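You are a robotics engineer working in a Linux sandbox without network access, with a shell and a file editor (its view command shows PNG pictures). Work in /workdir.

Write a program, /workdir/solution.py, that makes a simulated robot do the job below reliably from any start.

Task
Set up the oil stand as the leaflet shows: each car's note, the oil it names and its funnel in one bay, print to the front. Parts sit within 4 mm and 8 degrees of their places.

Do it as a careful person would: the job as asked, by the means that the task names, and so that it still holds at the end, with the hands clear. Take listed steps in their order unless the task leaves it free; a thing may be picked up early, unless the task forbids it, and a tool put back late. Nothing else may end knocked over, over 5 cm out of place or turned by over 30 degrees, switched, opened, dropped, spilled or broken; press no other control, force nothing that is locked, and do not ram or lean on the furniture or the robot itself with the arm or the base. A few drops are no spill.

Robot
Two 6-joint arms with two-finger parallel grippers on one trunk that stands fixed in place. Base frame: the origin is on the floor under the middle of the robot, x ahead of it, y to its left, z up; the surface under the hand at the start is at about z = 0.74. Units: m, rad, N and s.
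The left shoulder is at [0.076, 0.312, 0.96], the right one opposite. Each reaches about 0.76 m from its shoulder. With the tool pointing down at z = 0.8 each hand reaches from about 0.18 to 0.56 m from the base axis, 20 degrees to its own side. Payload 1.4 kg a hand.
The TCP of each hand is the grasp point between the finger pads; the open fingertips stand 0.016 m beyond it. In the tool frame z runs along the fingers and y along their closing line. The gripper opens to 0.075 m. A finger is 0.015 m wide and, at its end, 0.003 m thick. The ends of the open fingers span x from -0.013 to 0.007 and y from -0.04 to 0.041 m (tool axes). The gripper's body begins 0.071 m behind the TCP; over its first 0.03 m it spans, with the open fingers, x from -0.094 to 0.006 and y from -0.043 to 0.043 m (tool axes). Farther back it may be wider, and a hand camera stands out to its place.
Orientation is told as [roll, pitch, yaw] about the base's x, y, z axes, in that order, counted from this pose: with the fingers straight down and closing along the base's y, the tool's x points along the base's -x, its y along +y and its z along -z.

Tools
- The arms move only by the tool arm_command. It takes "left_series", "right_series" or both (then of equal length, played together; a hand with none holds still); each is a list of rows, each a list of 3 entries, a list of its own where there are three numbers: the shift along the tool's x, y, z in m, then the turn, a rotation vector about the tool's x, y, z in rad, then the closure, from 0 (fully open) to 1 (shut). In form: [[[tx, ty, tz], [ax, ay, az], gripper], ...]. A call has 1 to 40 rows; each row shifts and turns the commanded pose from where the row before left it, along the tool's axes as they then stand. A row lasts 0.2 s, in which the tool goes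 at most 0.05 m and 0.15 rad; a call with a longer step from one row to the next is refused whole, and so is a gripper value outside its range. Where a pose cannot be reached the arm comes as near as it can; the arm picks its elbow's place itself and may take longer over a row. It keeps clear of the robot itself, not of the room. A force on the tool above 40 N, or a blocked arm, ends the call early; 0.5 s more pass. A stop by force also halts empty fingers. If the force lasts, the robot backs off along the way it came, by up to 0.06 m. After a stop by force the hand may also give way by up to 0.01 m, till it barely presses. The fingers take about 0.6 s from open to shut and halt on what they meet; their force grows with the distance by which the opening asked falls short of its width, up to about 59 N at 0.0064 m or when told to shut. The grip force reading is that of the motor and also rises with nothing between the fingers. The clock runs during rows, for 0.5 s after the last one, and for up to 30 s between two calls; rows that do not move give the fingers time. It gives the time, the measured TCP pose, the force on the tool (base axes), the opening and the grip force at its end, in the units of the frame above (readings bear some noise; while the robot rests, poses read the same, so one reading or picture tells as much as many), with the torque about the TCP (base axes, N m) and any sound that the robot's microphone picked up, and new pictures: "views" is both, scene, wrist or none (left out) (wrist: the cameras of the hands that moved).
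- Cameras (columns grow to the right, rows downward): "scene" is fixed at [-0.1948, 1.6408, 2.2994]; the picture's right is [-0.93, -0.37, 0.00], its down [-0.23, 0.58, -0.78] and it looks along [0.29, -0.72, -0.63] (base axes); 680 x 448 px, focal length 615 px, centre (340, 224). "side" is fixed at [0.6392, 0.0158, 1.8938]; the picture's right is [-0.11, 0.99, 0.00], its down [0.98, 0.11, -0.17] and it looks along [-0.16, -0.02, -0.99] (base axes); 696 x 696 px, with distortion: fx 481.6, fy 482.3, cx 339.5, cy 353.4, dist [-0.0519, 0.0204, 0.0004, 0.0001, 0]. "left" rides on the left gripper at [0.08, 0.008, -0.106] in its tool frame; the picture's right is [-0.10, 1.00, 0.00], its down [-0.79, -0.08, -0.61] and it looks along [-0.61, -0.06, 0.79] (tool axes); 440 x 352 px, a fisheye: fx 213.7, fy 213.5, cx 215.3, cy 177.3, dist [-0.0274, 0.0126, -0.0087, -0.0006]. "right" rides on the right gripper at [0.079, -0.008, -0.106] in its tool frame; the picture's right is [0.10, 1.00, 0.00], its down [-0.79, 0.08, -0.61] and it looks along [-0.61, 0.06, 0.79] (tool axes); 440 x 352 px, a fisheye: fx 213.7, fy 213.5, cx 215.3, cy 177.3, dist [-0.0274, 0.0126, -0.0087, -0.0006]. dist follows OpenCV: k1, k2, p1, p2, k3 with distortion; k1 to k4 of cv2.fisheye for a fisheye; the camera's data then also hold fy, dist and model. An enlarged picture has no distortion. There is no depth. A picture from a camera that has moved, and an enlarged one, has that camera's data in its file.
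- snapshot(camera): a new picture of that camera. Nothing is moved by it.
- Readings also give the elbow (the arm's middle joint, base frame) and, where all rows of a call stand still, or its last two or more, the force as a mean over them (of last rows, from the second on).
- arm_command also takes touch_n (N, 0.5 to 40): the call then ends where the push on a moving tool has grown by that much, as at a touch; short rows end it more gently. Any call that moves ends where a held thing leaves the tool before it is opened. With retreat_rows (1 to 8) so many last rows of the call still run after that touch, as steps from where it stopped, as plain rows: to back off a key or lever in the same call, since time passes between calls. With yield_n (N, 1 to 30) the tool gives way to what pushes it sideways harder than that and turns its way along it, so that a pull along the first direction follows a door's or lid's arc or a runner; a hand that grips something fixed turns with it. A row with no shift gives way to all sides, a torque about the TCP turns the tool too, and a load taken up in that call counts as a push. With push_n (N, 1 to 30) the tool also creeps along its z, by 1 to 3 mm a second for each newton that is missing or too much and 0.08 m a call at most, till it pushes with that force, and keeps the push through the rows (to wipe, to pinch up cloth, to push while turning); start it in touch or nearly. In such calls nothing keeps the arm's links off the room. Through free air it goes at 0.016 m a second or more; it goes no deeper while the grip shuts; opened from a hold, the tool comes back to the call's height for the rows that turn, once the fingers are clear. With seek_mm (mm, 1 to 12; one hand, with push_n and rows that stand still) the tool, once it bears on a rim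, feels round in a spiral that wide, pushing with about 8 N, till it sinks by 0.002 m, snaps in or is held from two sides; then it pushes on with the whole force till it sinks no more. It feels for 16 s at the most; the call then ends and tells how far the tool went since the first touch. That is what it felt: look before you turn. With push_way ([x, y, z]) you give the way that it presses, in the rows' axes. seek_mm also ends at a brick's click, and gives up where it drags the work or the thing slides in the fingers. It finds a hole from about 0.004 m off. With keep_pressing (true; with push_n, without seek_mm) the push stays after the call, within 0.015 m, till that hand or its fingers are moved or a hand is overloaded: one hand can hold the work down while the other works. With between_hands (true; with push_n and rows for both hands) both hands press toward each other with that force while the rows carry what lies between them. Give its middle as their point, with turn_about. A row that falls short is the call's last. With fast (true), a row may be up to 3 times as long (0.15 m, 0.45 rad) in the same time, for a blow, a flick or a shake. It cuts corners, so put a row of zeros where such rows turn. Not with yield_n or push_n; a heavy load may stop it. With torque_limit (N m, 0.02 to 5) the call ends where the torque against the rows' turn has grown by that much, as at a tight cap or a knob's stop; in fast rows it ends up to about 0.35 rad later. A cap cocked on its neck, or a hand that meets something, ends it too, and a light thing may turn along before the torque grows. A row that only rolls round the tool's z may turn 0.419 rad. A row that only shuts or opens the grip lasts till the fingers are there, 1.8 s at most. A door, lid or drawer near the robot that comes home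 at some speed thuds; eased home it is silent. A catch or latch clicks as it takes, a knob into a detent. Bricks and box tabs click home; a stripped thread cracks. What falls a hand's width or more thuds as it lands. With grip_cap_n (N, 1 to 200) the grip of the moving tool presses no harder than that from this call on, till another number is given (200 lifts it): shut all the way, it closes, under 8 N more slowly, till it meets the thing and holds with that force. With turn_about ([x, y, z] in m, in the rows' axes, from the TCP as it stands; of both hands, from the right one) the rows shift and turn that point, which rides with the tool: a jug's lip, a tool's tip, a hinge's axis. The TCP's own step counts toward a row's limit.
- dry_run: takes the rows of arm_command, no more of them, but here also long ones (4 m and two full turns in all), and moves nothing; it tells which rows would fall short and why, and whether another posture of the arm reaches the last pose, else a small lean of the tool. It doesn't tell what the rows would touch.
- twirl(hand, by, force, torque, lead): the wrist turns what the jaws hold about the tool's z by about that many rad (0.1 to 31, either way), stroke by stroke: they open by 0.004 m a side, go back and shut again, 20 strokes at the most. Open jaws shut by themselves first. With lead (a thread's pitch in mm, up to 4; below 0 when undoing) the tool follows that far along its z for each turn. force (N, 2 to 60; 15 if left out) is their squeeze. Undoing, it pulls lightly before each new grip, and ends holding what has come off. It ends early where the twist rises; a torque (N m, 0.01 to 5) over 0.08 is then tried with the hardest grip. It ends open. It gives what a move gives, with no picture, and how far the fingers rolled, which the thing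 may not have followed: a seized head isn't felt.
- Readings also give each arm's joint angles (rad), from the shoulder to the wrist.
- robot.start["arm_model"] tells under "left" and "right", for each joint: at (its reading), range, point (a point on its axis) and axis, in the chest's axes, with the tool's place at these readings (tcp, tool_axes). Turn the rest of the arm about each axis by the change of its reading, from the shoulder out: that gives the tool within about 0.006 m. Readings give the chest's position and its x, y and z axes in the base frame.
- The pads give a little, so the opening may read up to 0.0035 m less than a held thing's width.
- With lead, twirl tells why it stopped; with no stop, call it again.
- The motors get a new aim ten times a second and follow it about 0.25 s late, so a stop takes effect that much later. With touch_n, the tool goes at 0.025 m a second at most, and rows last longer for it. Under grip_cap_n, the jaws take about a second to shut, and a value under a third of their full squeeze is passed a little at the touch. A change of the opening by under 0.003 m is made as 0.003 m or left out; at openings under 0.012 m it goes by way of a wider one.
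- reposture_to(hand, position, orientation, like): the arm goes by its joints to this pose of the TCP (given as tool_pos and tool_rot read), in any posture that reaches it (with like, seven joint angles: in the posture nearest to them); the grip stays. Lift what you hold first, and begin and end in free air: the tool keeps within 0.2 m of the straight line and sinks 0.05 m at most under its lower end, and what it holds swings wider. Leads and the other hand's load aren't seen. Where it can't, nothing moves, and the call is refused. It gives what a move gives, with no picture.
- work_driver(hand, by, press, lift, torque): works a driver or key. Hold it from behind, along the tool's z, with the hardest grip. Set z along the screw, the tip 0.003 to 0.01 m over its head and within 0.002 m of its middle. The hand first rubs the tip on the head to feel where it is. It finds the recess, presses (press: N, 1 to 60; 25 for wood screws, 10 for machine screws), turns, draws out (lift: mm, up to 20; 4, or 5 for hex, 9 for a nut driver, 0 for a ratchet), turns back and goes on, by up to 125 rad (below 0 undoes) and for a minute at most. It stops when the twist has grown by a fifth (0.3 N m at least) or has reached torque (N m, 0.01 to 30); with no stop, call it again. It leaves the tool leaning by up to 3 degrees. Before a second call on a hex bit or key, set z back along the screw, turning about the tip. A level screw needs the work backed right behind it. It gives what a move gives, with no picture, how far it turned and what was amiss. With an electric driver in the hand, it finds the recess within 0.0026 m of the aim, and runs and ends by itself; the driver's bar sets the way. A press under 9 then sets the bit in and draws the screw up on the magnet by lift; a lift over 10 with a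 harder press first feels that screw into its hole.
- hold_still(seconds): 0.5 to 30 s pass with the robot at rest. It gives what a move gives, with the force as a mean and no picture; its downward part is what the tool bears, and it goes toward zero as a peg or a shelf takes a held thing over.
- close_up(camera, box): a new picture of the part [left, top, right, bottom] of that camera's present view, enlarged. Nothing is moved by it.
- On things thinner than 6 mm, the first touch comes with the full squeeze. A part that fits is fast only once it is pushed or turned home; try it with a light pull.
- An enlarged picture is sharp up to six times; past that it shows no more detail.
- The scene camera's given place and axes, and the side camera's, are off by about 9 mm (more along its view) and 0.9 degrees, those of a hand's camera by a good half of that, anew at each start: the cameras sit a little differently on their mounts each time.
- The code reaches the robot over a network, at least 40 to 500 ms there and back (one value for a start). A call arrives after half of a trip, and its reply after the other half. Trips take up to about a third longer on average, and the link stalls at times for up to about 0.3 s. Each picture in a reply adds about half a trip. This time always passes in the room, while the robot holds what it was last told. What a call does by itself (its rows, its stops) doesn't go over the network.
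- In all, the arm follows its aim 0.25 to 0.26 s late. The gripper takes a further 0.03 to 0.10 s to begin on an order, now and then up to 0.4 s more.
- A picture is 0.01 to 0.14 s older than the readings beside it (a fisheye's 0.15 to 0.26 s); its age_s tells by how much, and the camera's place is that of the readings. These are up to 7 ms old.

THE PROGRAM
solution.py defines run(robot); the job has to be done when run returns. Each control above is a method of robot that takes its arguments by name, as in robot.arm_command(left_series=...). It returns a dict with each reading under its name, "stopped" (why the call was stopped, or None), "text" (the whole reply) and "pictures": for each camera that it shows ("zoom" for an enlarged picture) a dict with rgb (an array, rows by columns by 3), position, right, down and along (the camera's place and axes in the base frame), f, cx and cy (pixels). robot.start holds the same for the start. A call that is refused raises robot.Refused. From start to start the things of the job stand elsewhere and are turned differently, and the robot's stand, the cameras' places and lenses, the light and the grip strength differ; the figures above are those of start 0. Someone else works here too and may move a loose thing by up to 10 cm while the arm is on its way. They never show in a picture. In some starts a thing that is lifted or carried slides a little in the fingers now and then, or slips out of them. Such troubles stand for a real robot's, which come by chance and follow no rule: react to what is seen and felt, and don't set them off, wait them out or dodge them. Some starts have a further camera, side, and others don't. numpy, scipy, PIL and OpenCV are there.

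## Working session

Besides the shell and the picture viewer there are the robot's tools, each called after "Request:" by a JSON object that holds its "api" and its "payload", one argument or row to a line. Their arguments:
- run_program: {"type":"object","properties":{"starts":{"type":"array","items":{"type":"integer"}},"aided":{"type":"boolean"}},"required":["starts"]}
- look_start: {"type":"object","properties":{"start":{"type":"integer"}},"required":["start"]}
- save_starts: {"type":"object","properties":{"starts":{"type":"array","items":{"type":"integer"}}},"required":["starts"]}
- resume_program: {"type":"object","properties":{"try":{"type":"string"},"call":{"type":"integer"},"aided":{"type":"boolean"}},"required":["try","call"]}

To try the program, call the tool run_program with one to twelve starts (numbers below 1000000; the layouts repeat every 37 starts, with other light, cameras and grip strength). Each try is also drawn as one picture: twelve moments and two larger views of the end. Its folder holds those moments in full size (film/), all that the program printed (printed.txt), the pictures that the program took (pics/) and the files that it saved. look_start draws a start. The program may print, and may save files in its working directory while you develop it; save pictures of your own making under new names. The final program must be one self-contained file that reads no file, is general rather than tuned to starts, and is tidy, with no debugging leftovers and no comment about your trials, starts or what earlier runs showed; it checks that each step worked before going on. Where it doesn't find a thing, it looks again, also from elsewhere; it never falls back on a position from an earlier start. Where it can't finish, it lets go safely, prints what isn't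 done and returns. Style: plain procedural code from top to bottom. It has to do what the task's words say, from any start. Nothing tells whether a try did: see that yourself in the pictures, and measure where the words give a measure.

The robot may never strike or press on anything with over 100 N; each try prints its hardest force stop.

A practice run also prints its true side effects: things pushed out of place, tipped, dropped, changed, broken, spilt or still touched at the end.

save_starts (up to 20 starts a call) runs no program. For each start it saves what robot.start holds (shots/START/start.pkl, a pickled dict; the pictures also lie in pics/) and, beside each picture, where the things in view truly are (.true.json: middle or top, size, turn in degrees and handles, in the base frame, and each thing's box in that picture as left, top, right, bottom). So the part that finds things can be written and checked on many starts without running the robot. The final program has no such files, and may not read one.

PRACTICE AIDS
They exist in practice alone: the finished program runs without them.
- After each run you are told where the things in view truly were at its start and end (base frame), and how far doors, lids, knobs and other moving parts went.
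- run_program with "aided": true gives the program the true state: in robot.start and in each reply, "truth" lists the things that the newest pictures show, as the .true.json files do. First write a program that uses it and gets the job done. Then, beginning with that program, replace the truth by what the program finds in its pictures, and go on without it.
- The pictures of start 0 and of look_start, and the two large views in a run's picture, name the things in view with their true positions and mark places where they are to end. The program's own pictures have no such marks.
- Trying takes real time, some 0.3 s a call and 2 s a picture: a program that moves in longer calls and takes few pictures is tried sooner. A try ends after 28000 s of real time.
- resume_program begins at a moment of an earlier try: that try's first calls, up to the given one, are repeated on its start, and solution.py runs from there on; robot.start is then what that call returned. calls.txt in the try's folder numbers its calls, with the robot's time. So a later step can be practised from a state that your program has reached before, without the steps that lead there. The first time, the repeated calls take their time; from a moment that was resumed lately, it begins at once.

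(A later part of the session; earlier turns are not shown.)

```bash
cd /workdir && cat p_plan.py p_move.py
```

```text
# ---------------------------------------------------------------- room and routes

FAR = 0.03
JOINT_WEIGHTS = vec(1, 1, 0.8, 0.5, 0.4, 0.3)
SURROUNDINGS = neighbours() + [(np.eye(4), STAND["solids"])]
CROSSBEAM = np.array([solid(25, 0, 798, 862, 141, 420), solid(-50, 0, 862, 1800, 45, 45, 45)])
UNSEEN = np.eye(4), np.array([solid(0, 0, 0, 150, 300, 450)])
LINK_BALLS = {2: vec(*[(0, 0, z, 52) for z in range(0, 220, 40)]) * MM,
              3: vec((0, -18, 0, 42), (0, 18, 0, 42), (0, 0, -35, 36)) * MM,
              4: vec(*[(x, 0, 0, 38) for x in (-42, -14, 14, 42)]) * MM}


def gaps(bodies, balls):
    """How far each ball (middle, radius) is from the nearest body, up to FAR."""
    flat = balls.reshape(-1, 4)
    gap = np.full(len(flat), FAR)
    for T, solids in bodies:
        p, reach = apply(inv(T), flat[:, :3]), flat[:, 3] + FAR
        near = np.arange(len(flat))
        for i in (2, 0, 1):
            low, high = (solids[:, i] - solids[:, 3 + i]).min(), (solids[:, i] + solids[:, 3 + i]).max()
            near = near[np.abs(p[near, i] - (low + high) / 2) < (high - low) / 2 + reach[near]]
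        dx, dy, dz = np.moveaxis(np.abs(p[near, None] - solids[:, :3]) - solids[:, 3:6] + solids[:, 6:] * (1, 1, 0), -1, 0)
        across = corner_gap(dx, dy) - solids[:, 6]
        gap[near] = np.minimum(gap[near], corner_gap(across, dz).min(1) - flat[near, 3])
    return gap.reshape(balls.shape[:-1])


def corner_gap(a, b):
    return np.hypot(np.maximum(a, 0), np.maximum(b, 0)) + np.minimum(np.maximum(a, b), 0)


def carried(T, balls):
    points = apply(T, balls[:, :3])
    return np.concatenate([points, np.broadcast_to(balls[:, 3:], points.shape[:-1] + (1,))], -1)


def skin_balls(thing, T=np.eye(4)):
    return np.insert(apply(T, thing.form["skin"]), 3, 0.0, axis=-1)


def arm_balls(arm, q, own):
    """The balls of the arm's links, the forearm's first, and then those given in the tool's frame."""
    frames = arm.bias @ base_of(arm.model) @ np.array(joint_frames(arm.hand, q + arm.model[6:12]))
    return np.concatenate([carried(frames[k], balls) for k, balls in LINK_BALLS.items()]
                          + [carried(frames[6] @ step(arm.model[12:]), own)], -2)


def own_balls(arm):
    balls = hand_balls(arm.width)
    return np.vstack([balls, skin_balls(arm.held, arm.held.in_hand)]) if arm.held else balls


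def room(arm, q, bodies, own):
    """The arm's least clearance in each posture, from the bodies and of the hand from its own forearm."""
    balls = arm_balls(arm, q, own)
    fore, hand = balls[..., None, :len(LINK_BALLS[2]), :], balls[..., np.flatnonzero(np.hypot(own[:, 0], own[:, 1]) > 0.055) - len(own), None, :]
    to_self = np.linalg.norm(fore[..., :3] - hand[..., :3], axis=-1) - fore[..., 3] - hand[..., 3] + 0.02
    return np.minimum(gaps(bodies, balls).min(-1), to_self.min((-1, -2), initial=FAR))


def bodies_of(job, *left_out):
    names = [t.name for t in left_out if t]
    return [(t.T, t.form["solids"]) for t in job.things.values() if t.T is not None and t.name not in names]


def trunk_pose(job):
    """The robot's base frame. The fingertips' readings tell it best."""
    offsets = [seen[:3, 3] - forward(arm.hand, q)[:3, 3] for arm in job.arms.values() for q, seen, _ in arm.sightings[:8]]
    return shift(np.mean(offsets, 0) if offsets else -AHEAD)


def scenery(job, *left_out):
    return SURROUNDINGS + [(job.trunk, CROSSBEAM)] + bodies_of(job, *left_out)


def obstacles(job, arm):
    return scenery(job, arm.held) + ([UNSEEN] if job.searching else [])


def between(a, b, grain=0.025):
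    return np.linspace(a, b, 2 + int(np.abs(b - a).max() / grain))


def route(job, arm, goal):
    """Postures up to the goal, to each of which the arm can go straight by its joints, or None.

    The shortest chain through random postures is checked; a spot that is not free makes all ways near it dearer."""
    bodies, own = obstacles(job, arm), own_balls(arm)
    ends = np.array([arm.q, goal])
    end_tools, end_room = tool_at(arm, ends), room(arm, ends, bodies, own)
    up = arm.held.in_hand[:3, 2] if arm.held and arm.held.kind in UPRIGHT else None

    def free(q):
        tools = tool_at(arm, q)
        far, angle = apart(tools[:, None], end_tools)
        ok = room(arm, q, bodies, own) > np.minimum((end_room - 0.3 * np.maximum(end_room, 0) - 0.001 + 0.06 * far + 0.006 * angle).min(1), 0.02)
        return ok if up is None else ok & (tools[:, 2, :3] @ up > min(0.85, (end_tools[:, 2, :3] @ up).min() - 0.1))

    if free(between(*ends)).all():
        return [goal]
    for count, scatter in ((400, 1.0), (1500, 1.3), (2500, 1.8)):
        away = [shift(d * way) @ T for T in end_tools for d in (0.02, 0.04, 0.07, 0.11)
                for way in (Z, -T[:3, 2], unit(Z - T[:3, 2]), unit(Z - 2 * X))]
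        line = tool_at(arm, ends[0] + np.clip(RANDOM.uniform(-0.3, 1.3, (count, 1)), 0, 1) * (ends[1] - ends[0]))
        noise = RANDOM.normal(size=(count, 6)) * vec(0.07, 0.07, 0.06, 0.25, 0.25, 0.35) * RANDOM.uniform(0.2, scatter, (count, 1))
        tools = pose(spin(noise[:, 3:])[:, :3, :3] @ line[:, :3, :3], line[:, :3, 3] + noise[:, :3] + (-0.02, 0, 0.08))
        q, slack = joints_for(arm, np.concatenate([away, tools]))
        nodes = np.vstack([ends, q[slack > 0.05][free(q[slack > 0.05])][:400]])
        length = np.linalg.norm((nodes[:, None] - nodes) * JOINT_WEIGHTS, axis=-1)
        cost, checked = length + 0.12, np.zeros(length.shape, bool)
        for _ in range(count // 8):
            before = dijkstra(cost, indices=1, return_predecessors=True)[1]
            if before[0] < 0:
                break
            chain = [0]
            while chain[-1] != 1:
                chain.append(before[chain[-1]])
            for i, j in zip(chain, chain[1:]):
                q = between(nodes[i], nodes[j])
                bad = [] if checked[i, j] else q[~free(q)]
                checked[i, j] = checked[j, i] = True
                if len(bad):
                    far = np.linalg.norm((nodes - bad[len(bad) // 2]) * JOINT_WEIGHTS, axis=1)
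                    cost += 0.15 * np.exp((length - far - far[:, None]) / 0.03) * ~checked
                    cost[i, j] = cost[j, i] = 0
                    break
            else:
                return list(nodes[chain[1:]])
    return None


def in_view(pic, cameras, points):
    """For cameras like the picture's at these poses: how well each point would show, from 0 to 1."""
    v = apply(inv(cameras), points)
    inner = cv2.erode(pic.free, np.ones((15, 15), np.uint8), borderValue=0)
    return sample(inner, to_pixels(pic, v)) * np.minimum(0.2 / np.linalg.norm(v, axis=-1), 1)


def viewpoints(job, arm, points, screens, earlier):
    """Postures, the best first, that show the points and the stand, and from other sides than earlier pictures."""
    eyes = points[RANDOM.integers(len(points), size=8000)] + RANDOM.normal(size=(8000, 3)) * (0.13, 0.13, 0)
    eyes[:, 2] = RANDOM.uniform(0.15, 0.42, 8000)
    facing = spin(RANDOM.normal(size=(8000, 3)) * (0.5, 0.5, 0)) @ turn(Z, RANDOM.uniform(-np.pi, np.pi, 8000))
    q, slack = joints_for(arm, shift(eyes) @ facing @ pose(DOWN) @ shift(-arm.mount[:3, 3]))
    q = q[slack > 0.12]
    cameras = tool_at(arm, q) @ arm.mount
    ways = unit(cameras[:, None, :3, 3] - points)
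    worth = in_view(arm.pic, cameras, points) * np.clip(2 * ways[..., 2], 0, 1)
    for pic in earlier:
        alike = np.exp(3 * ((ways * unit(pic.T[:3, 3] - points)).sum(-1) - 1))
        worth *= 1 - (0.3 + 0.7 * alike) * in_view(pic, pic.T, points)
    score = worth.mean(1) * (0.15 + (in_view(arm.pic, cameras, STAND["marks"][::4, :3]) > 0).mean(1) ** 2)
    for seen in arm.sightings[-8:]:
        score *= 1 - 0.5 * np.exp(-((q - seen[0]) ** 2).sum(1) / 0.7)
    score *= np.exp(-0.06 * np.abs(q - arm.q).sum(1))
    best = np.argsort(-score)[:600]
    best = best[room(arm, q[best], obstacles(job, arm), own_balls(arm)) > 0.025][:80]
    hidden = blocked(np.tile(points, (len(best), 1)), np.repeat(cameras[best, :3, 3], len(points), 0), screens)
    shown = (worth[best] * ~hidden.reshape(len(best), len(points))).sum(1) / (worth[best].sum(1) + 1e-9)
    return q[best[np.argsort(-score[best] * shown ** 2)]]


# ---------------------------------------------------------------- moving and looking

PLAY, STIFFNESS = np.radians((0.2, 0.3, 0.2, 0.12, 0.22, 0.2)), vec(80, 80, 80, 10, 10, 10)
WEIGHT = {"tray": 1.6, "rail": 1.3, "funnel": 0.2, "bottle": 2.6, "note": 0.1}


class Setback(Exception):
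    """A step did not work."""


def aimed_joints(arm):
    return inverse(arm.hand, arm.aim)[0]


def timed(arm, q, pace):
    """Tool poses, one for each row, along a close chain of postures, starting and ending gently."""
    T = forward(arm.hand, q)
    far, angle = apart(T[:-1], T[1:])
    length = np.r_[0, np.cumsum(np.maximum.reduce([far / 0.045, angle / 0.14, np.abs(np.diff(q, axis=0)).max(1) / 0.16]))]
    t = np.linspace(0, 1, int(1.5 * length[-1] / pace) + 3)[1:]
    return forward(arm.hand, np.array([np.interp(t * t * (3 - 2 * t) * length[-1], length, joint) for joint in q.T]).T)


def send(job, arm, poses, **options):
    """Command the tool through these poses, as the robot reckons them. It takes rows to four decimals."""
    for i in range(0, len(poses), 40):
        aim, rows = arm.aim, []
        for T in poses[i:i + 40]:
            d = unstep(inv(aim) @ T).round(4)
            aim = aim @ step(d)
            rows.append([d[:3].tolist(), d[3:].tolist(), arm.closure])
        reply = job.robot.arm_command(**{arm.hand + "_series": rows}, **options)
        arm.aim, arm.q, arm.width = aim, read_joints(reply, arm.hand), reply[arm.hand + "_gripper_width"]
        if reply["stopped"] or "out of reach" in reply["text"]:
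            arm.aim = read_pose(reply, arm.hand)
            raise Setback(f"the {arm.hand} arm ended early: {reply['stopped'] or 'out of reach'}")
    return reply


def give(arm, q):
    """How far the joints give under the held thing's weight."""
    if not arm.held:
        return 0.0
    frames = joint_frames(arm.hand, q + arm.model[6:12])
    middle = middle_of(arm.held, frames[6] @ arm.held.in_hand)
    levers = [np.cross(F[:, :3, axis], middle - F[:, :3, 3])[:, 2] for F, axis in zip(frames, (2, 1, 1, 1, 0, 2))]
    return -WEIGHT[arm.held.kind] * np.array(levers).T / STIFFNESS


def follow(job, arm, chains, pace, touching=False):
    """Go along close chains of postures. Each joint is led by its load, its friction's play and the sag seen so far."""
    aim, poses = aimed_joints(arm), []
    for chain in chains:
        lead = arm.sag - give(arm, chain) + PLAY * np.clip(np.gradient(chain, axis=0) * len(chain) / 0.002, -1, 1)
        aims = np.vstack([aim, np.clip(chain + lead, LOW, HIGH)[1:]])
        poses.append(timed(arm, aims, pace))
        aim = aims[-1]
    send(job, arm, np.concatenate(poses))
    if not touching:
        arm.sag = np.clip(arm.sag + 0.7 * (chain[-1] - arm.q + aim - (chain + lead)[-1]), -0.06, 0.06)


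def swing(job, arm, postures):
    """Go straight by the joints from one posture to the next."""
    follow(job, arm, [between(a, b) for a, b in zip([arm.q, *postures], postures)], 0.6 if arm.held else 1.0)
    arm.bias = np.eye(4)


def travel(job, arm, goal):
    """Go to a posture by a free route, with the other arm out of the way."""
    for other in job.arms.values():
        if other is not arm:
            park(job, other)
    postures = route(job, arm, goal)
    if postures is None:
        raise Setback(f"no free way for the {arm.hand} arm")
    swing(job, arm, postures)


def parked_joints(arm):
    return vec(0.95 * SIDE[arm.hand], -0.2, 1.75, 1.4, 0, 0)


def park(job, arm):
    if np.abs(arm.q - parked_joints(arm)).max() > 0.05:
        postures = route(job, arm, parked_joints(arm))
        if postures is None:
            raise Setback(f"no way back for the {arm.hand} arm")
        swing(job, arm, postures)


def nearest_joints(arm, T):
    """Readings for tool poses. Where a joint is at its end, the foot of the held thing is still kept in its place."""
    foot, aim = arm.held.in_hand if arm.held else np.eye(4), T
    for _ in range(4):
        q = np.clip(joints_for(arm, aim)[0], LOW + 0.015, HIGH - 0.015)
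        aim = shift((T @ foot - tool_at(arm, q) @ foot)[..., :3, 3]) @ aim
    return q


def glide(job, arm, *stops, pace=0.35, touching=False):
    """Go in straight lines through true poses of the tool."""
    chains, t = [], np.linspace(0, 1, 12)[:, None]
    for here, stop in zip([tool_at(arm, arm.q), *stops], stops):
        turning = (here @ spin(t * rotvec(inv(here) @ stop)))[:, :3, :3]
        chains.append(nearest_joints(arm, pose(turning, here[:3, 3] * (1 - t) + stop[:3, 3] * t)))
    follow(job, arm, chains, pace, touching)


def settle(job, arm, tool, way, points, tolerance):
    """Bring the tool to rest at a true pose, as judged at some points that belong to it.

    Each try comes in along the same way, so that the joints' friction acts alike in all of them."""
    goal = nearest_joints(arm, tool)
    back = nearest_joints(arm, shift(-0.008 * way) @ tool) - goal
    back += PLAY * np.sign(back)
    for _ in range(4):
        follow(job, arm, [between(arm.q, goal + back), between(goal + back, goal)], 0.35)
        miss = apply(tool_at(arm, arm.q) @ inv(tool_at(arm, goal)), points) - points
        if np.linalg.norm(miss * (1, 1, 0.5), axis=1).max() < tolerance:
            break


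def look(job, arm):
    """Take a picture with the hand's camera, and learn from it where the hand truly is."""
    pic = new_picture(send(job, arm, [arm.aim], views="wrist")["pictures"][arm.hand])
    pic.hand, pic.q, pic.seen = arm.hand, arm.q, None
    place_picture(arm, pic, modelled(arm.hand, arm.model, arm.q))
    if len(arm.mounts) < 4 and not arm.held:
        fit_mount(arm, pic)
        place_picture(arm, pic, pic.tool)
    arm.pic = pic = blot(pic, [apply(pic.tool, points) for points in hand_hulls(arm.width)])
    if arm.held:
        arm.held.T = pic.tool @ arm.held.in_hand
    sight_stand(arm, pic, bodies_of(job))
    job.trunk = trunk_pose(job)
    place_picture(arm, pic, best_tool(arm, pic))
    arm.bias = pic.tool @ inv(modelled(arm.hand, arm.model, arm.q))
    return pic


def look_at(job, arm, points, earlier=(), thing=None):
    """Take a picture of the points, which may lie on a thing, from a new side."""
    for q in viewpoints(job, arm, points, scenery(job, thing), earlier)[:5]:
        if route(job, arm, q) is not None:
            travel(job, arm, q)
            return look(job, arm)
    raise Setback(f"no viewpoint for the {arm.hand} hand")


def rise(job, arm):
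    """From wherever the hand starts, go up clear of the bench and out to its side."""
    above, slack = inverse(arm.hand, shift(max(1.0 - arm.aim[2, 3], 0) * Z) @ arm.aim)
    swing(job, arm, [above if slack > 0 else arm.q - vec(0, 0.45, 0, 0, 0, 0), parked_joints(arm)])


def find_stand(job, arm):
    """Look ahead, and then to either side, until the hand's camera has seen the stand and the fingers."""
    side = SIDE[arm.hand]
    for x, y, lean in ((0.33, 0.1, 0.15), (0.3, 0.2, 0.3), (0.36, 0.0, 0.2), (0.27, 0.08, 0.0)):
        view = shift(vec(x, y * side, 1.02)) @ turn(Z, -0.3 * side) @ turn(Y, -lean - 0.15) @ pose(DOWN)
        swing(job, arm, [inverse(arm.hand, view)[0]])
        pic = look(job, arm)
        if arm.sightings and arm.mounts:
            return pic
    raise Setback(f"the {arm.hand} hand does not find the stand")
```

```bash
cd /workdir && cat p_find.py p_job.py
```

```text
# ---------------------------------------------------------------- finding things

UPRIGHT = ("tray", "rail", "bottle")
SURE = 0.35
LYING_FUNNEL = shift(vec(0, 0.1, 0.0044)) @ turn(X, np.pi / 2 - 0.165) @ turn(Z, np.pi)
RACK_SLOTS = [shift(vec(x, 0, 4) * MM) for x in (-42, 0, 42)]


def new_things():
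    """The parts in the leaflet's order with their places, and then the other loose things."""
    def thing(name, form, place=None, rest=np.eye(4)):
        goal = None if place is None else shift(vec(*place) * MM)
        return SimpleNamespace(name=name, kind=name.split()[-1], form=form, goal=goal, rests=[rest],
                               T=None, in_hand=None, setbacks=[])
    things = [thing("drip tray", tray_shape(), (RAIL_X, 0, PLATE)), thing("funnel rail", rail_shape(), (RAIL_X, 0, POST_TOP))]
    things += [thing(f"{c} funnel", funnel_shape(c), (RAIL_X, y, 33), LYING_FUNNEL) for c, y in BAY.items()]
    things += [thing(f"{body} bottle", bottle_shape(body, c), (POCKET_X, y, PLATE))
               for body, (c, y) in zip(("grey", "blue", "green"), BAY.items())]
    things += [thing(f"{c} note", note_shape(c.replace("orange", "brown")), (SLOT_X, y, PLATE)) for c, y in BAY.items()]
    things += [thing("note rack", rack_shape()), thing("red bottle", bottle_shape("red", "red"))]
    return {t.name: t for t in things}


def on_bench(points, margin=0.0):
    x, y = points[..., 0], points[..., 1]
    inside = np.minimum.reduce([x + 0.285, 0.325 - y, (0.46 + x - y) * 0.707, y + 0.42, 0.4 - x])
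    return (inside > margin) & ((x < 0.2 - margin) | (np.abs(y + 0.01) > 0.21 + margin))


def bench_grid(pitch, height=0.0):
    points = np.c_[tuple(mesh(np.arange(-0.28, 0.33, pitch), np.arange(-0.42, 0.33, pitch), [height]))]
    return points[on_bench(points)]


def middle_of(thing, T):
    return apply(T, thing.form["skin"].mean(0)[None])[..., 0, :]


def fitted(job, thing, pics, T, spread, about):
    """A thing's fit near T with its match, which tells how well edges and colours agree."""
    others = scenery(job, thing)
    found = fit(pics, thing.form, T, spread, about, others)
    colours = likeness(pics, thing.form["marks"], found.T[None], others[1:], 0.5)[0]
    found.match = found.met * min(found.count / 30, 1) * np.clip(colours / 0.6, 0, 1)
    return found


def refine(job, thing, pics, T, slide=0.004, swing=0.06):
    """Fit a thing that rests on something level."""
    return fitted(job, thing, pics, T, vec(slide, slide, 1e-4, 1e-3, 1e-3, swing), shift(middle_of(thing, T)))


def search(job, thing, pics, spots):
    """The best fit of a thing that lies on the bench over one of the spots."""
    tints, fits = thing.form["marks"], []
    spots = spots[gaps(scenery(job, thing)[1:], np.insert(spots + 0.005 * Z, 3, 0, axis=1)) > 0]
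    for rest in thing.rests:
        core = tints[np.argsort(np.linalg.norm(apply(rest, tints[:, :3])[:, :2], axis=1) + (tints[:, 4] < 0))[:8]]
        near = spots[np.argsort(-likeness(pics, core, shift(spots) @ rest))[:220]]
        poses = (shift(near)[:, None] @ turn(Z, np.arange(0, 2 * np.pi, np.pi / 15)) @ rest).reshape(-1, 4, 4)
        score = likeness(pics, tints[::len(tints) // 40 + 1], poses)
        for _ in range(3):
            T = poses[score.argmax()]
            score[np.linalg.norm(middle_of(thing, poses) - middle_of(thing, T), axis=1) < 0.03] = -1
            T = home_in(pics, tints, T, vec(0.007, 0.007, 0, 0, 0, 0.2), shift(middle_of(thing, T)), 120)
            fits.append(refine(job, thing, pics, T, 0.006, 0.3))
            if fits[-1].match > 0.45:
                break
    best = max(fits, key=lambda found: found.match)
    if thing.kind == "bottle":
        best = max((refine(job, thing, pics, best.T @ turn(Z, k * np.pi / 3), 0.004, 0.4) for k in range(6)),
                   key=lambda found: found.met + 0.03 * np.clip(label_votes(job, thing, pics, found.T), -2, 2))
    return best


def shown_tone(job, thing, pic, points, tone):
    """The tone at those of a thing's points that show in a picture."""
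    uv = project(pic, points)[None]
    shown = (sample(pic.free, uv)[0] > 0) & ~blocked(points, pic.T[:3, 3], scenery(job, thing), 0.003)
    return tone_of(pic, sample(pic.rgb, uv)[0, shown], np.array(tone))


def label_votes(job, bottle, pics, T):
    """Evidence that a bottle's label is where the pose T has it (above zero) or on its other side."""
    patch, votes = np.c_[tuple(mesh([-21], np.linspace(-13, 13, 5), np.linspace(36, 86, 8)))] * MM, 0.0
    for pic in pics:
        for sign, face in ((1, T), (-1, T @ turn(Z, np.pi))):
            facing = -unit(pic.T[:3, 3] - apply(face, patch).mean(0)) @ face[:3, 0]
            bare = shown_tone(job, bottle, pic, apply(face, patch), bottle.form["marks"][0, 3])
            if facing > 0.25 and len(bare) > 12:
                votes += sign * facing * len(bare) / len(patch) * np.clip(1 - 2.5 * np.median(bare), -1, 1)
    return votes


def survey(job):
    """Pictures of the whole bench, taken by both hands."""
    pics, points = [], bench_grid(0.05, 0.03)
    for arm in job.arms.values():
        rise(job, arm)
    for arm in job.arms.values():
        for other in job.arms.values():
            park(job, other)
        pics.append(find_stand(job, arm))
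        for _ in range(5):
            pics.append(look_at(job, arm, points[points[:, 1] * SIDE[arm.hand] > -0.12], pics))
    for pic in pics:
        place_picture(job.arms[pic.hand], pic, best_tool(job.arms[pic.hand], pic))
    return pics


def turned_to_tab(funnel, pics, T):
    """A funnel's pose, turned about its axis to where its colour shows beyond its rim; and how clearly it does."""
    cones = [apply(T, np.vstack([hoop(*section, 4) for section in pair]) * MM) for pair in zip(FUNNEL, FUNNEL[1:])]
    poses = T @ turn(Z, np.radians(np.arange(0, 360, 1.5)))
    points, weights, score = apply(poses, TAB), np.where(np.abs(TAB[:, 0]) < 0.006, 1 / 15, -1 / 20), 0
    for pic in pics:
        uv, view = project(pic, points), pic.T[:3, 3] - points.mean((0, 1))
        tone = np.clip(tone_of(pic, sample(pic.rgb, uv), funnel.form["marks"][0, 3]), 0, 1)
        size = min(0.2 * abs(view @ T[:3, 2]) / (view @ view), 1)
        score += size * (tone * sample(blot(pic, cones, 1).free, uv)) @ weights
    score = sum(np.roll(score, k) for k in range(-3, 4)) / 7 * (points[:, :, 2].min(1) > 0)
    return poses[score.argmax()], score.max()


def in_holder(thing, T):
    """Whether a thing at T sits in the stand or, if it is a note, in the rack."""
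    return thing.kind == "note" or np.all(np.abs(middle_of(thing, T)[:2]) < (0.085, 0.135))


def measure(job, thing, pics, tool=None):
    """Fit a thing near where it is thought to be, at rest or in the fingers of a tool."""
    about, spread, fits = shift(middle_of(thing, thing.T)), vec(0.004, 0.004, 1e-4, 1e-3, 1e-3, 0.06), []
    if tool is not None:
        about, spread = tool, vec(0.0015, 0.0004, 0.0015, 0.015, 0.04, 0.015)
    elif in_holder(thing, thing.T):
        spread = vec(0.003, 0.003, 0.003, 0.04, 0.04, 0.06)
    for widening in (0, 1, 4):
        guess = home_in(pics, thing.form["marks"], thing.T, widening * spread, about) if widening else thing.T
        fits.append(fitted(job, thing, pics, guess, spread, about))
        best = max(fits, key=lambda found: found.met ** 2 * found.match * (1.2 if found is fits[0] else 1))
        if best.met > 0.75 and best.match > SURE:
            break
    return best


def upright_and_ahead(thing, T):
    """The one of the two like poses of a two-faced thing that is nearer to its pose in the stand."""
    return T @ turn(Z, np.pi) if thing.kind in ("tray", "rail", "rack") and T[0, 0] < 0 else T


def find(job, thing, pics):
    """Find a thing in these pictures and, as long as that is not sure, in new ones from other sides."""
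    pics, spots = list(pics), bench_grid(0.008)
    for looks in range(9):
        fits = [measure(job, thing, pics)] if thing.T is not None else []
        if not (fits and fits[0].match > SURE):
            fits.append(search(job, thing, pics, spots))
        found = max(fits, key=lambda f: f.match)
        note("find", thing, found)
        job.searching = found.match < SURE
        if found.match > SURE / 2:
            points = apply(found.T, thing.form["skin"][::5])
            expected = thing.T is not None and np.linalg.norm(middle_of(thing, found.T) - middle_of(thing, thing.T)) < 0.004
            sure = not job.searching and (expected or sum(in_view(pic, pic.T, points).mean() for pic in pics) > 1 - 0.1 * looks)
            if thing.kind == "funnel":
                T, clear = turned_to_tab(thing, pics, found.T)
                sure, points = sure and clear > 0.33 - 0.04 * looks, apply(found.T, hoop(*disc(142, 38)) * MM)
                found = measure(job, SimpleNamespace(**{**vars(thing), "T": T}), pics) if sure else found
            if sure:
                thing.T = upright_and_ahead(thing, found.T)
                return
        else:
            points = bench_grid(0.04, 0.03)
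            if thing.T is not None and looks < 4:
                points = points[np.argsort(np.linalg.norm(points - middle_of(thing, thing.T), axis=1))[:25]]
        side = points[:, 1].mean() - job.trunk[1, 3] + (0.1 if looks % 2 else -0.1)
        pics.append(look_at(job, job.arms["left" if side > 0 else "right"], points, pics, thing))
    raise Setback(f"the {thing.name} is not to be found")


def find_all(job):
    pics, things = survey(job), job.things
    loose = [t for kind in ("bottle", "funnel", "rack", "rail", "tray") for t in things.values() if t.kind == kind]
    for thing in loose:
        found = search(job, thing, pics, bench_grid(0.008))
        thing.T = found.T if found.match > SURE / 2 else None
    for thing in loose:
        if thing.T is not None or thing.name != "red bottle":
            find(job, thing, pics)
    slots = things["note rack"].T @ np.array(RACK_SLOTS)
    for thing in things.values():
        if thing.kind == "note":
            tints = thing.form["marks"]
            thing.T = slots[likeness(pics, tints[tints[:, 4] > 0], slots).argmax()]
    job.pics = pics


# ---------------------------------------------------------------- picking and placing


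def grip(job, arm, width, **options):
    arm.closure = float(np.clip(1 - width / OPENING, 0, 1))
    send(job, arm, [arm.aim], **options)


def holds(arm, hold):
    return arm.closure == 1 and (hold.width == 0 or -min(0.006, 0.6 * hold.width) < arm.width - hold.width < 0.004)


def take_hold(job, move):
    """Go to a thing, see that it is still there, and shut the fingers on it."""
    thing, arm, hold = move.thing, move.arm, move.hold
    grip(job, arm, hold.wide)
    travel(job, arm, joints_for(arm, thing.T @ move.grasp @ shift(-STAND_OFF * Z))[0])
    found = measure(job, thing, [look(job, arm)])
    note("pre-grasp", thing, found)
    far, angle = apart(found.T @ move.grasp, thing.T @ move.grasp)
    if found.match < SURE / 2 or far > 0.008 or angle > 0.2:
        raise Setback(f"the {thing.name} is not where it was")
    thing.T = move.origin = found.T
    tool = thing.T @ move.grasp
    near = tool @ shift(-0.02 * Z)
    settle(job, arm, near, tool[:3, 2], near[None, :3, 3], 0.0015)
    glide(job, arm, tool)
    grip(job, arm, 0, grip_cap_n=hold.force)
    note("gripped", thing, None, arm, tool)
    if not holds(arm, hold):
        raise Setback(f"the fingers missed the {thing.name}")
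    arm.held, thing.in_hand = thing, shift((inv(tool_at(arm, arm.q)) @ tool)[:3, 3] * (1, 0, 1)) @ inv(move.grasp)


def look_in_hand(job, arm, hold):
    """See how the held thing sits in the fingers."""
    thing, pic = arm.held, look(job, arm)
    if not holds(arm, hold):
        raise Setback(f"the {thing.name} has slipped")
    found = measure(job, thing, [pic], pic.tool)
    note("in hand", thing, found, arm)
    if found.match > SURE / 1.5:
        thing.T, thing.in_hand = found.T, inv(pic.tool) @ found.T


def lower(job, arm, tool, rim):
    """Let the held thing down past a rim, which is so high over its goal. On the rim it is rubbed about."""
    zigzag = vec((0.7, 0, 0), (-1, 0, 0), (1, 0.7, 0), (-1, 0.7, 0), (1, -0.7, 0), (-1, -0.7, 0), (0, 0, 0))
    for reach in (0, 0.004, 0.006, 0.008):
        if reach:
            glide(job, arm, *(shift(reach * zigzag + (rim - 0.006) * Z) @ tool), pace=0.1, touching=True)
        glide(job, arm, shift((rim - 0.008) * Z) @ tool, pace=0.2, touching=True)
        note("down %d" % (reach * 1000), arm.held, None, arm, tool)
        if (tool_at(arm, arm.q) - tool)[2, 3] < rim - 0.0035:
            return
    raise Setback(f"the {arm.held.name} does not go into its place")


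def hold_over(job, arm, hold, T):
    """Bring the held thing to rest at a pose, by what the camera sees."""
    thing, skin = arm.held, arm.held.form["skin"]
    for _ in range(2):
        look_in_hand(job, arm, hold)
        settle(job, arm, T @ inv(thing.in_hand), -Z, apply(T, skin[skin[:, 2] < 0.001]), 0.001)
        note("hover", thing, None, arm, T @ inv(thing.in_hand))


def place(job, arm, hold, target):
    """Set the held thing down. Into a tight place it goes with one corner first, which is then drawn to the walls."""
    thing, rim, side = arm.held, hold.entry * in_holder(arm.held, target), SIDE[arm.hand]
    corner, tilt, inward = hold.tipping * (rim > 0) * vec((1, side, 1), (side, 1, 1), (1, side, 1))
    tipped = target @ shift(corner) @ spin(tilt) @ shift(-corner)
    entry, pressed = shift(inward) @ tipped, shift(-1.4 * inward - 0.003 * Z)
    travel(job, arm, nearest_joints(arm, shift(clear_height(thing, hold, target) * Z) @ target @ inv(thing.in_hand)))
    hold_over(job, arm, hold, shift((rim + 0.008) * Z) @ entry)
    hand = inv(thing.in_hand)
    if rim > 0.008:
        lower(job, arm, entry @ hand, rim)
    glide(job, arm, shift(-0.002 * Z) @ entry @ hand, pace=0.25, touching=True)
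    note("bottom", thing, None, arm, entry @ hand)
    if inward.any():
        glide(job, arm, pressed @ tipped @ hand, pressed @ target @ hand, pace=0.2, touching=True)
        note("level", thing, None, arm, target @ hand)


def let_go(job, arm, hold):
    """Leave the weight to the support, open the fingers and draw them back."""
    tool = tool_at(arm, arm.q)
    if arm.held:
        arm.held.T, arm.held = tool @ arm.held.in_hand, None
    glide(job, arm, tool, touching=True)
    grip(job, arm, max(hold.release, arm.width + hold.release - hold.width) if arm.closure == 1 else arm.width)
    glide(job, arm, tool @ shift(-STAND_OFF * Z))


def carry_out(job, move):
    thing, arm, hold = move.thing, move.arm, move.hold
    take_hold(job, move)
    if hold is DRAGGING:
        glide(job, arm, move.target @ move.grasp, touching=True)
    elif hold is TWISTING:
        glide(job, arm, shift(0.005 * Z) @ move.target @ inv(thing.in_hand))
        look_in_hand(job, arm, hold)
        for height in (0.005, -0.002):
            glide(job, arm, shift(height * Z) @ move.target @ inv(thing.in_hand), touching=height < 0)
        note("bottom", thing, None, arm, move.target @ inv(thing.in_hand))
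    else:
        glide(job, arm, shift(clear_height(thing, hold, thing.T) * Z) @ thing.T @ inv(thing.in_hand))
        look_in_hand(job, arm, hold)
        place(job, arm, hold, move.target)
    let_go(job, arm, hold)
    find(job, thing, [look(job, arm)])


def recover(job, move):
    """After a setback: put back what is still held, get the hand free, and find the thing again."""
    thing, arm, hold = move.thing, move.arm, move.hold
    thing.setbacks.append(move)
    send(job, arm, [arm.aim])
    if arm.held and holds(arm, hold) and hold.settings:
        try:
            glide(job, arm, shift(LIFT * Z) @ tool_at(arm, arm.q))
            place(job, arm, hold, move.origin)
        except Setback as setback:
            print(setback)
    if arm.held and not holds(arm, hold):
        arm.held = None
    let_go(job, arm, hold)
    find(job, thing, [look(job, arm)])


def is_set(part):
    move = middle_of(part, part.T) - middle_of(part, part.goal)
    angles = np.degrees(rotvec(part.T @ inv(part.goal)))
    return (np.linalg.norm(move) < 0.0035 and (part.kind != "tray" or move[2] < 0.0018) and abs(angles[2]) < 4
            and np.linalg.norm(angles) < (10 if part.kind == "note" else 7))


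def set_part(job, part):
    for _ in range(10):
        if is_set(part):
            return
        move = job.move = next_move(job, part)
        show(move)
        if not np.isfinite(move.cost):
            raise Setback(f"no grasp for the {part.name}")
        try:
            carry_out(job, move)
        except Setback as setback:
            print("SETBACK", setback)
            recover(job, move)
    raise Setback(f"the {part.name} does not stay in its place")


def new_job(robot):
    return SimpleNamespace(robot=robot, arms={hand: new_arm(robot.start, hand) for hand in SIDE}, things=new_things(),
                           searching=True, trunk=shift(-AHEAD))
```

```bash
cd /workdir && cat p_grasp.py d_base.py d_a.py d_r.py mk res pr
```

```text
# ---------------------------------------------------------------- choosing grasps


def grasps(points, yaws, leans, pad):
    """Tool poses, closing level, that put a point of the pads on one of the given points; and a cost for each."""
    points = vec(*points) * MM
    index, yaw, lean = mesh(range(len(points)), np.radians(yaws), np.radians(leans))
    at = points[index.astype(int)]
    poses = shift(at) @ turn(Z, yaw) @ turn(Y, -lean) @ pose(DOWN) @ shift(-vec(*pad) * MM)
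    return poses, 0.4 * lean ** 2 + 400 * at[:, 1] ** 2


def side_grasps(walls, offsets, tip_height, leans):
    """Grasps that close along a thing's x, with the lowest corner of the fingertips at a height."""
    poses, costs = grasps([(x, y, tip_height) for x in walls for y in offsets], (-90, 90), leans, (1.2, 0, 16))
    return shift(0.0062 * np.abs(poses[:, 2, :1]) * Z) @ poses, costs


def hooks():
    """Poses of the shut fingers in the rail's middle hole, and a cost for each."""
    tilt, yaw = mesh(np.radians(range(0, 41, 10)), np.radians(range(0, 360, 15)))
    return shift(0.004 * Z) @ turn(Y, tilt) @ turn(Z, yaw) @ pose(DOWN) @ shift(-FINGER_TIP * Z), 2 * tilt ** 2


def leanings(hinge, *degrees):
    """Ways to let a thing go leaning toward the robot, about an edge at x = hinge; and a cost for each."""
    return shift(hinge * MM * X) @ turn(Y, -np.radians(degrees)) @ shift(-hinge * MM * X), 0.25 * np.arange(len(degrees)) ** 2


def handling(options, width, wide, release, force, entry=0, settings=None, corner=(0, 0, 0), tilt=(0, 0, 0), inward=(0, 0, 0)):
    """A way to hold a thing: its width in the fingers, their opening on the way to it and on letting go, their
    force, how deep it sits in its place, and the poses in which it may be let go there (none: it is not lifted)."""
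    return SimpleNamespace(grasps=options[0], costs=options[1], width=width * MM, wide=wide * MM, release=release * MM,
                           force=force, entry=entry * MM, settings=settings, tipping=vec(corner, tilt, inward) * vec(MM, np.pi / 180, MM)[:, None])


ROLLS = np.radians(np.arange(-150, 181, 30))
RIM_GRASPS = grasps([(0, 0, 140.5)], [*range(45, 136, 5), *range(225, 316, 5)], range(-75, 91, 5), (-2, 0, 4))
CARRYING = {
    "tray": handling(side_grasps((-23.5, 23.5), range(-40, 41, 10), 9, range(-30, 46, 5)), 2.5, 16, 6, 40, 6,
                     leanings(-24.5, 0, 3, 6), (-24.5, 102.5, 0), (-2.5, -6, 0), (4, -5, 0)),
    "rail": handling(side_grasps((0,), range(-60, 61, 10), 2.5, range(-30, 51, 5)), 40, 54, 50, 50, 17, leanings(-7, 0, 4, 8, 12)),
    "funnel": handling(RIM_GRASPS, 56, 73, 66, 15, 88, (turn(Z, ROLLS), 0.6 * np.abs(ROLLS))),
    "bottle": handling(grasps([(0, 0, 137)], range(0, 360, 10), range(-16, 81, 8), (-0.5, 0, 7)), 30, 52, 42, 45, 18, leanings(0, 0)),
    "note": handling(side_grasps((0,), (0, -10, 10), 36, range(-30, 51, 5)), 2, 18, 8, 30, 10.5,
                     leanings(0, 6.5), (0, 34, 0), (-9, 0, 0), (0, -4, 0)),
}
TWISTING, DRAGGING = handling(RIM_GRASPS, 56, 73, 66, 10), handling(hooks(), 0, 0, 0, 10)
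STAND_OFF, LIFT, EXTRA_MOVE = 0.045, 0.022, 3.0


def clear_height(thing, hold, T):
    """How far a thing is lifted from T."""
    return LIFT + hold.entry * in_holder(thing, T) if hold.settings else 0.0


def reach_costs(arm, hold, T, height):
    """Postures at each grasp, backed off from it and lifted, and their cost by the joints' ranges."""
    tools = T[..., None, :, :] @ hold.grasps
    q, slack = joints_for(arm, np.array([tools, tools @ shift(-STAND_OFF * Z), shift(height * Z) @ tools]))
    slack = slack.min(0)
    return q, np.where(slack > 0.035, 2.5 * np.exp(-np.maximum(slack, 0) / 0.12), np.inf)


def grasp_costs(job, thing, hold, T, opening):
    """The cost of every grasp of a thing at T, for one hand after the other. It is infinite where there is no room."""
    height, bodies, result = clear_height(thing, hold, T), scenery(job, thing), []
    loose, tight = hand_balls(opening), hand_balls(hold.width)
    tips = loose[:, 2] > -0.025
    lifted = gaps(bodies, skin_balls(thing, shift(height * Z) @ T)).min() if height else FAR
    for arm in job.arms.values():
        q, costs = reach_costs(arm, hold, T, height)
        ok, least = np.flatnonzero(np.isfinite(costs)), np.full(len(costs), lifted)
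        for way, own, give, others in ((1, loose[~tips], 0, [(T, thing.form["solids"])]), (2, tight[~tips], 0, []), (1, loose[tips], 0.002, [])):
            for t in (0, 1, 0.5):
                gap = room(arm, q[0, ok] * (1 - t) + q[way, ok] * t, bodies + others, own)
                least[ok] = np.minimum(least[ok], 4 * (gap + give) if give else gap)
                ok = ok[least[ok] > 0]
        result.append(costs + np.where(least > 0, 2.5 * np.exp(-np.maximum(least, 0) / 0.005), np.inf))
    return np.concatenate(result)


def own_costs(job, thing, hold):
    """The cost of every grasp in itself, for one hand after the other. Grasps like those that went wrong cost more."""
    costs = {hand: hold.costs.copy() for hand in job.arms}
    for move in thing.setbacks:
        far, angle = apart(move.grasp, hold.grasps)
        costs[move.arm.hand] += np.exp(-(far / 0.02) ** 2 - (angle / 0.3) ** 2)
    return np.concatenate(list(costs.values()))


def new_move(job, thing, hold, k, target, cost):
    arm = list(job.arms.values())[k // len(hold.grasps)]
    return SimpleNamespace(thing=thing, hold=hold, arm=arm, grasp=hold.grasps[k % len(hold.grasps)], target=target, cost=cost)


def setting_costs(job, thing, hold):
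    """For every grasp, the cost of setting a thing into its place, and the pose in which it is let go."""
    poses = thing.goal @ hold.settings[0]
    costs = np.array([grasp_costs(job, thing, hold, T, hold.release) for T in poses]) + hold.settings[1][:, None]
    return costs.min(0), poses[costs.argmin(0)]


def are_free(job, thing, poses, margin):
    """Which of these poses on the bench have room for the thing."""
    skin = skin_balls(thing, poses)[:, ::3]
    return on_bench(skin, 0.75 * margin).all(1) & (gaps(scenery(job, thing)[1:], skin).min(1) > margin)


def free_stops(job, thing):
    """Poses in which a thing can be set down on the bench for a while."""
    spots = bench_grid(0.045)
    spots = spots[(spots[:, 0] < 0.12) & (spots[:, 1] > -0.3)]
    poses = (shift(spots)[:, None] @ turn(Z, np.arange(0, 2 * np.pi, np.pi / 6))).reshape(-1, 4, 4)
    return poses[are_free(job, thing, poses, 0.02)]


def plan_carry(job, thing, later=None):
    """The next move of a thing on its way to its place. Its cost is infinite where there is no way.

    If no grasp serves for the whole way, it goes by way of one or two stops. With `later`, the job as it
    will stand at the thing's turn, it is only brought to a stop from which it can go on then."""
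    hold = CARRYING[thing.kind]
    here, own = grasp_costs(job, thing, hold, thing.T, hold.wide), own_costs(job, thing, hold)
    there, settings = setting_costs(later or job, thing, hold)
    direct = here + own + there + (np.inf if later else 0)
    stops = free_stops(job, thing) if direct.min() > EXTRA_MOVE + 1 and thing.kind in UPRIGHT else []
    if len(stops) and np.isfinite(here.min() + there.min()):
        via = np.hstack([reach_costs(arm, hold, stops, LIFT)[1] for arm in job.arms.values()])
        via += 1.5 * np.linalg.norm(stops[:, :2, 3] - (-0.17, 0), axis=1)[:, None]
        checked = set()
        for _ in range(60):
            last = EXTRA_MOVE + (via + own + there).min(1)
            onward = via + last[:, None]
            earlier = EXTRA_MOVE + (via + own + onward.min(0)).min(1)
            total = here + own + via + np.minimum(last, earlier)[:, None]
            first, k = np.unravel_index(total.argmin(), total.shape)
            if total.min() >= direct.min():
                break
            second = first if last[first] <= earlier[first] else onward[:, (via[first] + own + onward.min(0)).argmin()].argmin()
            if checked >= {first, second}:
                return new_move(job, thing, hold, k, stops[first], total.min())
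            for stop in {first, second} - checked:
                for scene in filter(None, (job, later)):
                    via[stop] = np.maximum(via[stop], grasp_costs(scene, thing, hold, stops[stop], hold.wide))
                checked.add(stop)
    k = direct.argmin()
    return new_move(job, thing, hold, k, settings[k], direct[k])


def plan_slide(job, thing, hold, path, rest):
    """The move that slides a thing along a path of poses as far as pays, given the cost of the rest from each."""
    costs = np.maximum.accumulate([grasp_costs(job, thing, hold, T, hold.wide) for T in path])
    costs = (costs + own_costs(job, thing, hold) + np.array(rest)[:, None])[1:]
    i, k = np.unravel_index(costs.argmin(), costs.shape)
    return new_move(job, thing, hold, k, path[i + 1], costs[i, k])


def plan_twist(job, funnel):
    """The move that turns a funnel in its hole, as far toward its proper turn as one grasp allows."""
    angle = rotvec(inv(funnel.goal) @ funnel.T)[2]
    angles = np.linspace(angle, 0, 2 + int(abs(angle) / 0.25))
    path = np.concatenate([[funnel.T], funnel.goal @ turn(Z, angles[1:])])
    return plan_slide(job, funnel, TWISTING, path, 3 * np.sqrt(np.abs(angles)))


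def plan_drag(job, rail):
    """The move that draws the rail over the bench, away from the robot, to where it can be gripped."""
    hold, moves = CARRYING["rail"], []
    onward = own_costs(job, rail, hold) + setting_costs(job, rail, hold)[0]
    for way in (X, unit(X + Y), unit(X - Y)):
        path = shift(np.arange(0, 0.1, 0.012)[:, None] * way) @ rail.T
        free = np.minimum.accumulate(np.r_[True, are_free(job, rail, path[1:], 0.004)])
        rest = [(grasp_costs(job, rail, hold, T, hold.wide) + onward).min() if ok else np.inf for T, ok in zip(path, free)]
        moves.append(plan_slide(job, rail, DRAGGING, path, rest))
    return min(moves, key=lambda move: move.cost)


def foresee(job, count):
    """The job as it will stand when so many parts are set."""
    things = [SimpleNamespace(**{**vars(t), "T": t.goal}) if i < count else t for i, t in enumerate(job.things.values())]
    return SimpleNamespace(**{**vars(job), "things": {t.name: t for t in things}})


def plan_clearing(job, part):
    """The move that takes a bottle aside which would be in this part's way or hard to get at after it, or None."""
    def taking(scene, thing):
        return grasp_costs(scene, thing, CARRYING[thing.kind], thing.T, CARRYING[thing.kind].wide)

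    def effort(left_out):
        scene = SimpleNamespace(**{**vars(job), "things": {n: t for n, t in job.things.items() if n not in left_out}})
        here, there = taking(scene, part), setting_costs(scene, part, CARRYING[part.kind])[0]
        return min((here + there).min(), here.min() + there.min() + EXTRA_MOVE * (1 if part.kind in UPRIGHT else 3), 20)

    names = list(job.things)
    now = names.index(part.name)
    bottles = [t for t in list(job.things.values())[now + 1:] if t.kind == "bottle" and t.goal is not None]
    aside = []
    for bottle in bottles:
        before, after, last = (taking(foresee(job, count), bottle).min() for count in (now, now + 1, names.index(bottle.name)))
        if last > 1.2 and after > before + 0.3:
            aside.append(bottle)
    if bottles and effort([]) > effort([t.name for t in bottles]) + 0.9:
        aside += sorted(bottles, key=lambda bottle: -effort([t.name for t in bottles if t is not bottle]))[:1]
    moves = (plan_carry(job, bottle, foresee(job, names.index(bottle.name))) for bottle in aside)
    return next((move for move in moves if np.isfinite(move.cost)), None)


def hangs(thing):
    """Whether a thing is a funnel that hangs in its own hole, however it is turned."""
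    return thing.kind == "funnel" and np.linalg.norm(apply(inv(thing.goal) @ thing.T, 0.087 * Z[None]) - 0.087 * Z) < 0.007


def next_move(job, part):
    if hangs(part):
        return plan_twist(job, part)
    move = plan_clearing(job, part) or plan_carry(job, part)
    if move.thing.kind == "rail" and move.cost > EXTRA_MOVE and not in_holder(part, part.T):
        drag = plan_drag(job, part)
        return drag if drag.cost + 0.5 < move.cost else move
    return move

import pickle,time,sys,traceback,copy
np.set_printoptions(precision=1,suppress=True,linewidth=190)
DBG=SimpleNamespace(calls=0,truth={},S=None,job=None,log=[],clock=0,reply=None)
def mmdeg(T):
    d=unstep(T); return np.concatenate([d[...,:3]*1e3,np.degrees(d[...,3:])],-1)
class Spy:
    def __init__(s,r): s.r=r; s.start=r.start; s.Refused=r.Refused; s.take(r.start)
    def take(s,rep):
        for t in rep.get('truth',None) or []: DBG.truth[t['name']]=dict(t,at=DBG.calls)
        if DBG.S is None and 'orange oil note' in DBG.truth:
            n=DBG.truth['orange oil note']['centre']; DBG.S=vec(n[0]+0.0255,n[1]-0.215,0.74)
        DBG.clock=rep.get('clock',DBG.clock); DBG.reply=rep
    def __getattr__(s,k):
        def f(**kw):
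            rep=getattr(s.r,k)(**kw); DBG.calls+=1; s.take(rep)
            if rep.get('stopped'): print('   STOP call',DBG.calls,rep['stopped'])
            return rep
        return f
def true_of(thing):
    w=thing.name.split()
    n={'note':w[0]+' oil note','bottle':'small %s oil bottle'%w[0],'funnel':'small '+thing.name}.get(thing.kind,thing.name)
    t=DBG.truth.get(n)
    if t is None or DBG.S is None: return ''
    return 'true %s yaw %.0f tilt %s%s'%((vec(*t['centre'])-DBG.S)*1e3,t['yaw'],t.get('tilt',0),'' if t['at']>=DBG.calls-1 else ' OLD')
def centre_of(thing,T):
    p=thing.form['skin']; return apply(T,((p.min(0)+p.max(0))/2)[None])[0]*1e3
def note(tag,thing,found=None,arm=None,tool=None):
    out='%3d %5.0f %-9s %-13s'%(DBG.calls,DBG.clock,tag,thing.name)
    if found is not None:
        out+=' m %.2f/%.2f/%d at %s r %s'%(found.match,found.met,found.count,centre_of(thing,found.T),mmdeg(found.T)[3:])
        if arm is not None: out+=' d %s stand %.2f'%(mmdeg(inv(arm.pic.tool)@found.T@inv(thing.in_hand)),arm.pic.met)
        out+=' '+true_of(thing)
    if tool is not None:
        T=tool_at(arm,arm.q); out+=' miss %s %s w %.1f F %s g %.0f'%((T-tool)[:3,3]*1e3,mmdeg(T@inv(tool))[3:],arm.width*1e3,vec(*DBG.reply[arm.hand+'_contact_force']),DBG.reply[arm.hand+'_grasp_force'])
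    print(out)
    if found is not None:
        pic=max((a.pic for a in DBG.job.arms.values()),key=lambda p:p.n)
        DBG.log.append((tag,thing.name,found.T,thing.T,pic,{k:t.T for k,t in DBG.job.things.items()},true_of(thing)))
_look=look
def look(job,arm):
    p=_look(job,arm); p.n=DBG.calls; return p
def save(job,name):
    pickle.dump({k:v for k,v in vars(job).items() if k!='robot'}|dict(calls=DBG.calls,S=DBG.S),open(name,'wb'))
def show(m):
    G=m.grasp; t=m.thing
    k='twist' if m.hold is TWISTING else 'drag' if m.hold is DRAGGING else 'stop' if not in_holder(t,m.target) else 'set'
    print('PLAN call %d %s %s cost %.1f'%(DBG.calls,t.name,k,m.cost),m.arm.hand,'yaw %.0f lean %.0f y %.0f'%(np.degrees(np.arctan2(-G[0,1],G[1,1])),np.degrees(np.arcsin(-G[2,0])),apply(G,vec(0,0,.016)[None])[0,1]*1e3),'to',mmdeg(m.target))
    DBG.states[DBG.calls]=pickle.dumps(slim(DBG.job))
DBG.states={}
def slim(job):
    d={k:v for k,v in vars(job).items() if k not in('robot','pics','move')}
    d['things']={k:SimpleNamespace(**{**vars(t),'form':None,'setbacks':[]}) for k,t in job.things.items()}
    return d|dict(calls=DBG.calls,S=DBG.S)
def restore(job,path,call):
    d=pickle.loads(pickle.load(open(path,'rb'))[call]); DBG.S=d.pop('S'); DBG.calls=d.pop('calls')
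    for k,t in d['things'].items(): t.form=job.things[k].form
    vars(job).update(d)
_send=send
DBG.moves=[]
def send(job,arm,poses,**o):
    q0=aimed_joints(arm)
    try: return _send(job,arm,poses,**o)
    finally: DBG.moves.append((DBG.calls,arm.hand,inverse(arm.hand,np.array(poses))[0],q0,arm.q,arm.held and arm.held.name,arm.sag))
def finish(job):
    pickle.dump(DBG.log,open('log.pkl','wb')); pickle.dump(DBG.moves,open('moves.pkl','wb')); pickle.dump(DBG.states,open('states.pkl','wb')); pickle.dump(getattr(job,'pics',None),open('survey_pics.pkl','wb'))

_glide=glide
def glide(job,arm,*stops,**o):
    _glide(job,arm,*stops,**o)
    if DBG.verbose: print('      glide',DBG.calls,(tool_at(arm,arm.q)-stops[-1])[:3,3]*1e3,np.degrees(arm.sag).round(2).tolist())
DBG.verbose=False
def run(robot):
    job=DBG.job=new_job(Spy(robot))
    try:
        find_all(job)
        for t in job.things.values():
            if t.goal is not None: set_part(job,t)
        for a in job.arms.values(): park(job,a)
    except Exception: traceback.print_exc(file=sys.stdout)
    finish(job)
    print('='*1500)
def run(robot):
    job=DBG.job=SimpleNamespace(robot=Spy(robot),things=new_things())
    restore(job,'/workdir/runs/%s/states.pkl'%RESUME[0],RESUME[1])
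    try:
        for t in job.things.values():
            if t.goal is not None: set_part(job,t)
        for a in job.arms.values(): park(job,a)
    except Exception: traceback.print_exc(file=sys.stdout)
    finish(job)
    print('='*1500)
#!/bin/bash
cd /workdir
parts=$(ls -U p_geom.py p_shapes.py p_vision.py p_calib.py p_plan.py p_move.py p_find.py p_grasp.py p_job.py 2>/dev/null)
if [ "$1" = sol ]; then shift; cat $parts "$@" > solution.py; python -m py_compile solution.py
else t=$1; shift; cat $parts t_dev.py $t > t_run_$$.py; OMP_NUM_THREADS=1 OPENBLAS_NUM_THREADS=1 python t_run_$$.py "$@"; rm t_run_$$.py; fi
#!/bin/bash
echo "RESUME=('$1',$2)" > /workdir/d_rr.py; /workdir/mk sol d_base.py d_rr.py ${3:-d_r.py}
#!/bin/bash
# pr run [grep pattern]
grep -v "^ *File\|^    \|Traceback\|^\.$\|^$\|^====" /workdir/runs/$1/printed.txt | grep -E "${2:-.}" | sed 's/  */ /g; s/\[ /[/g; s/ \]/]/g; s/\. / /g' | cut -c1-200
```

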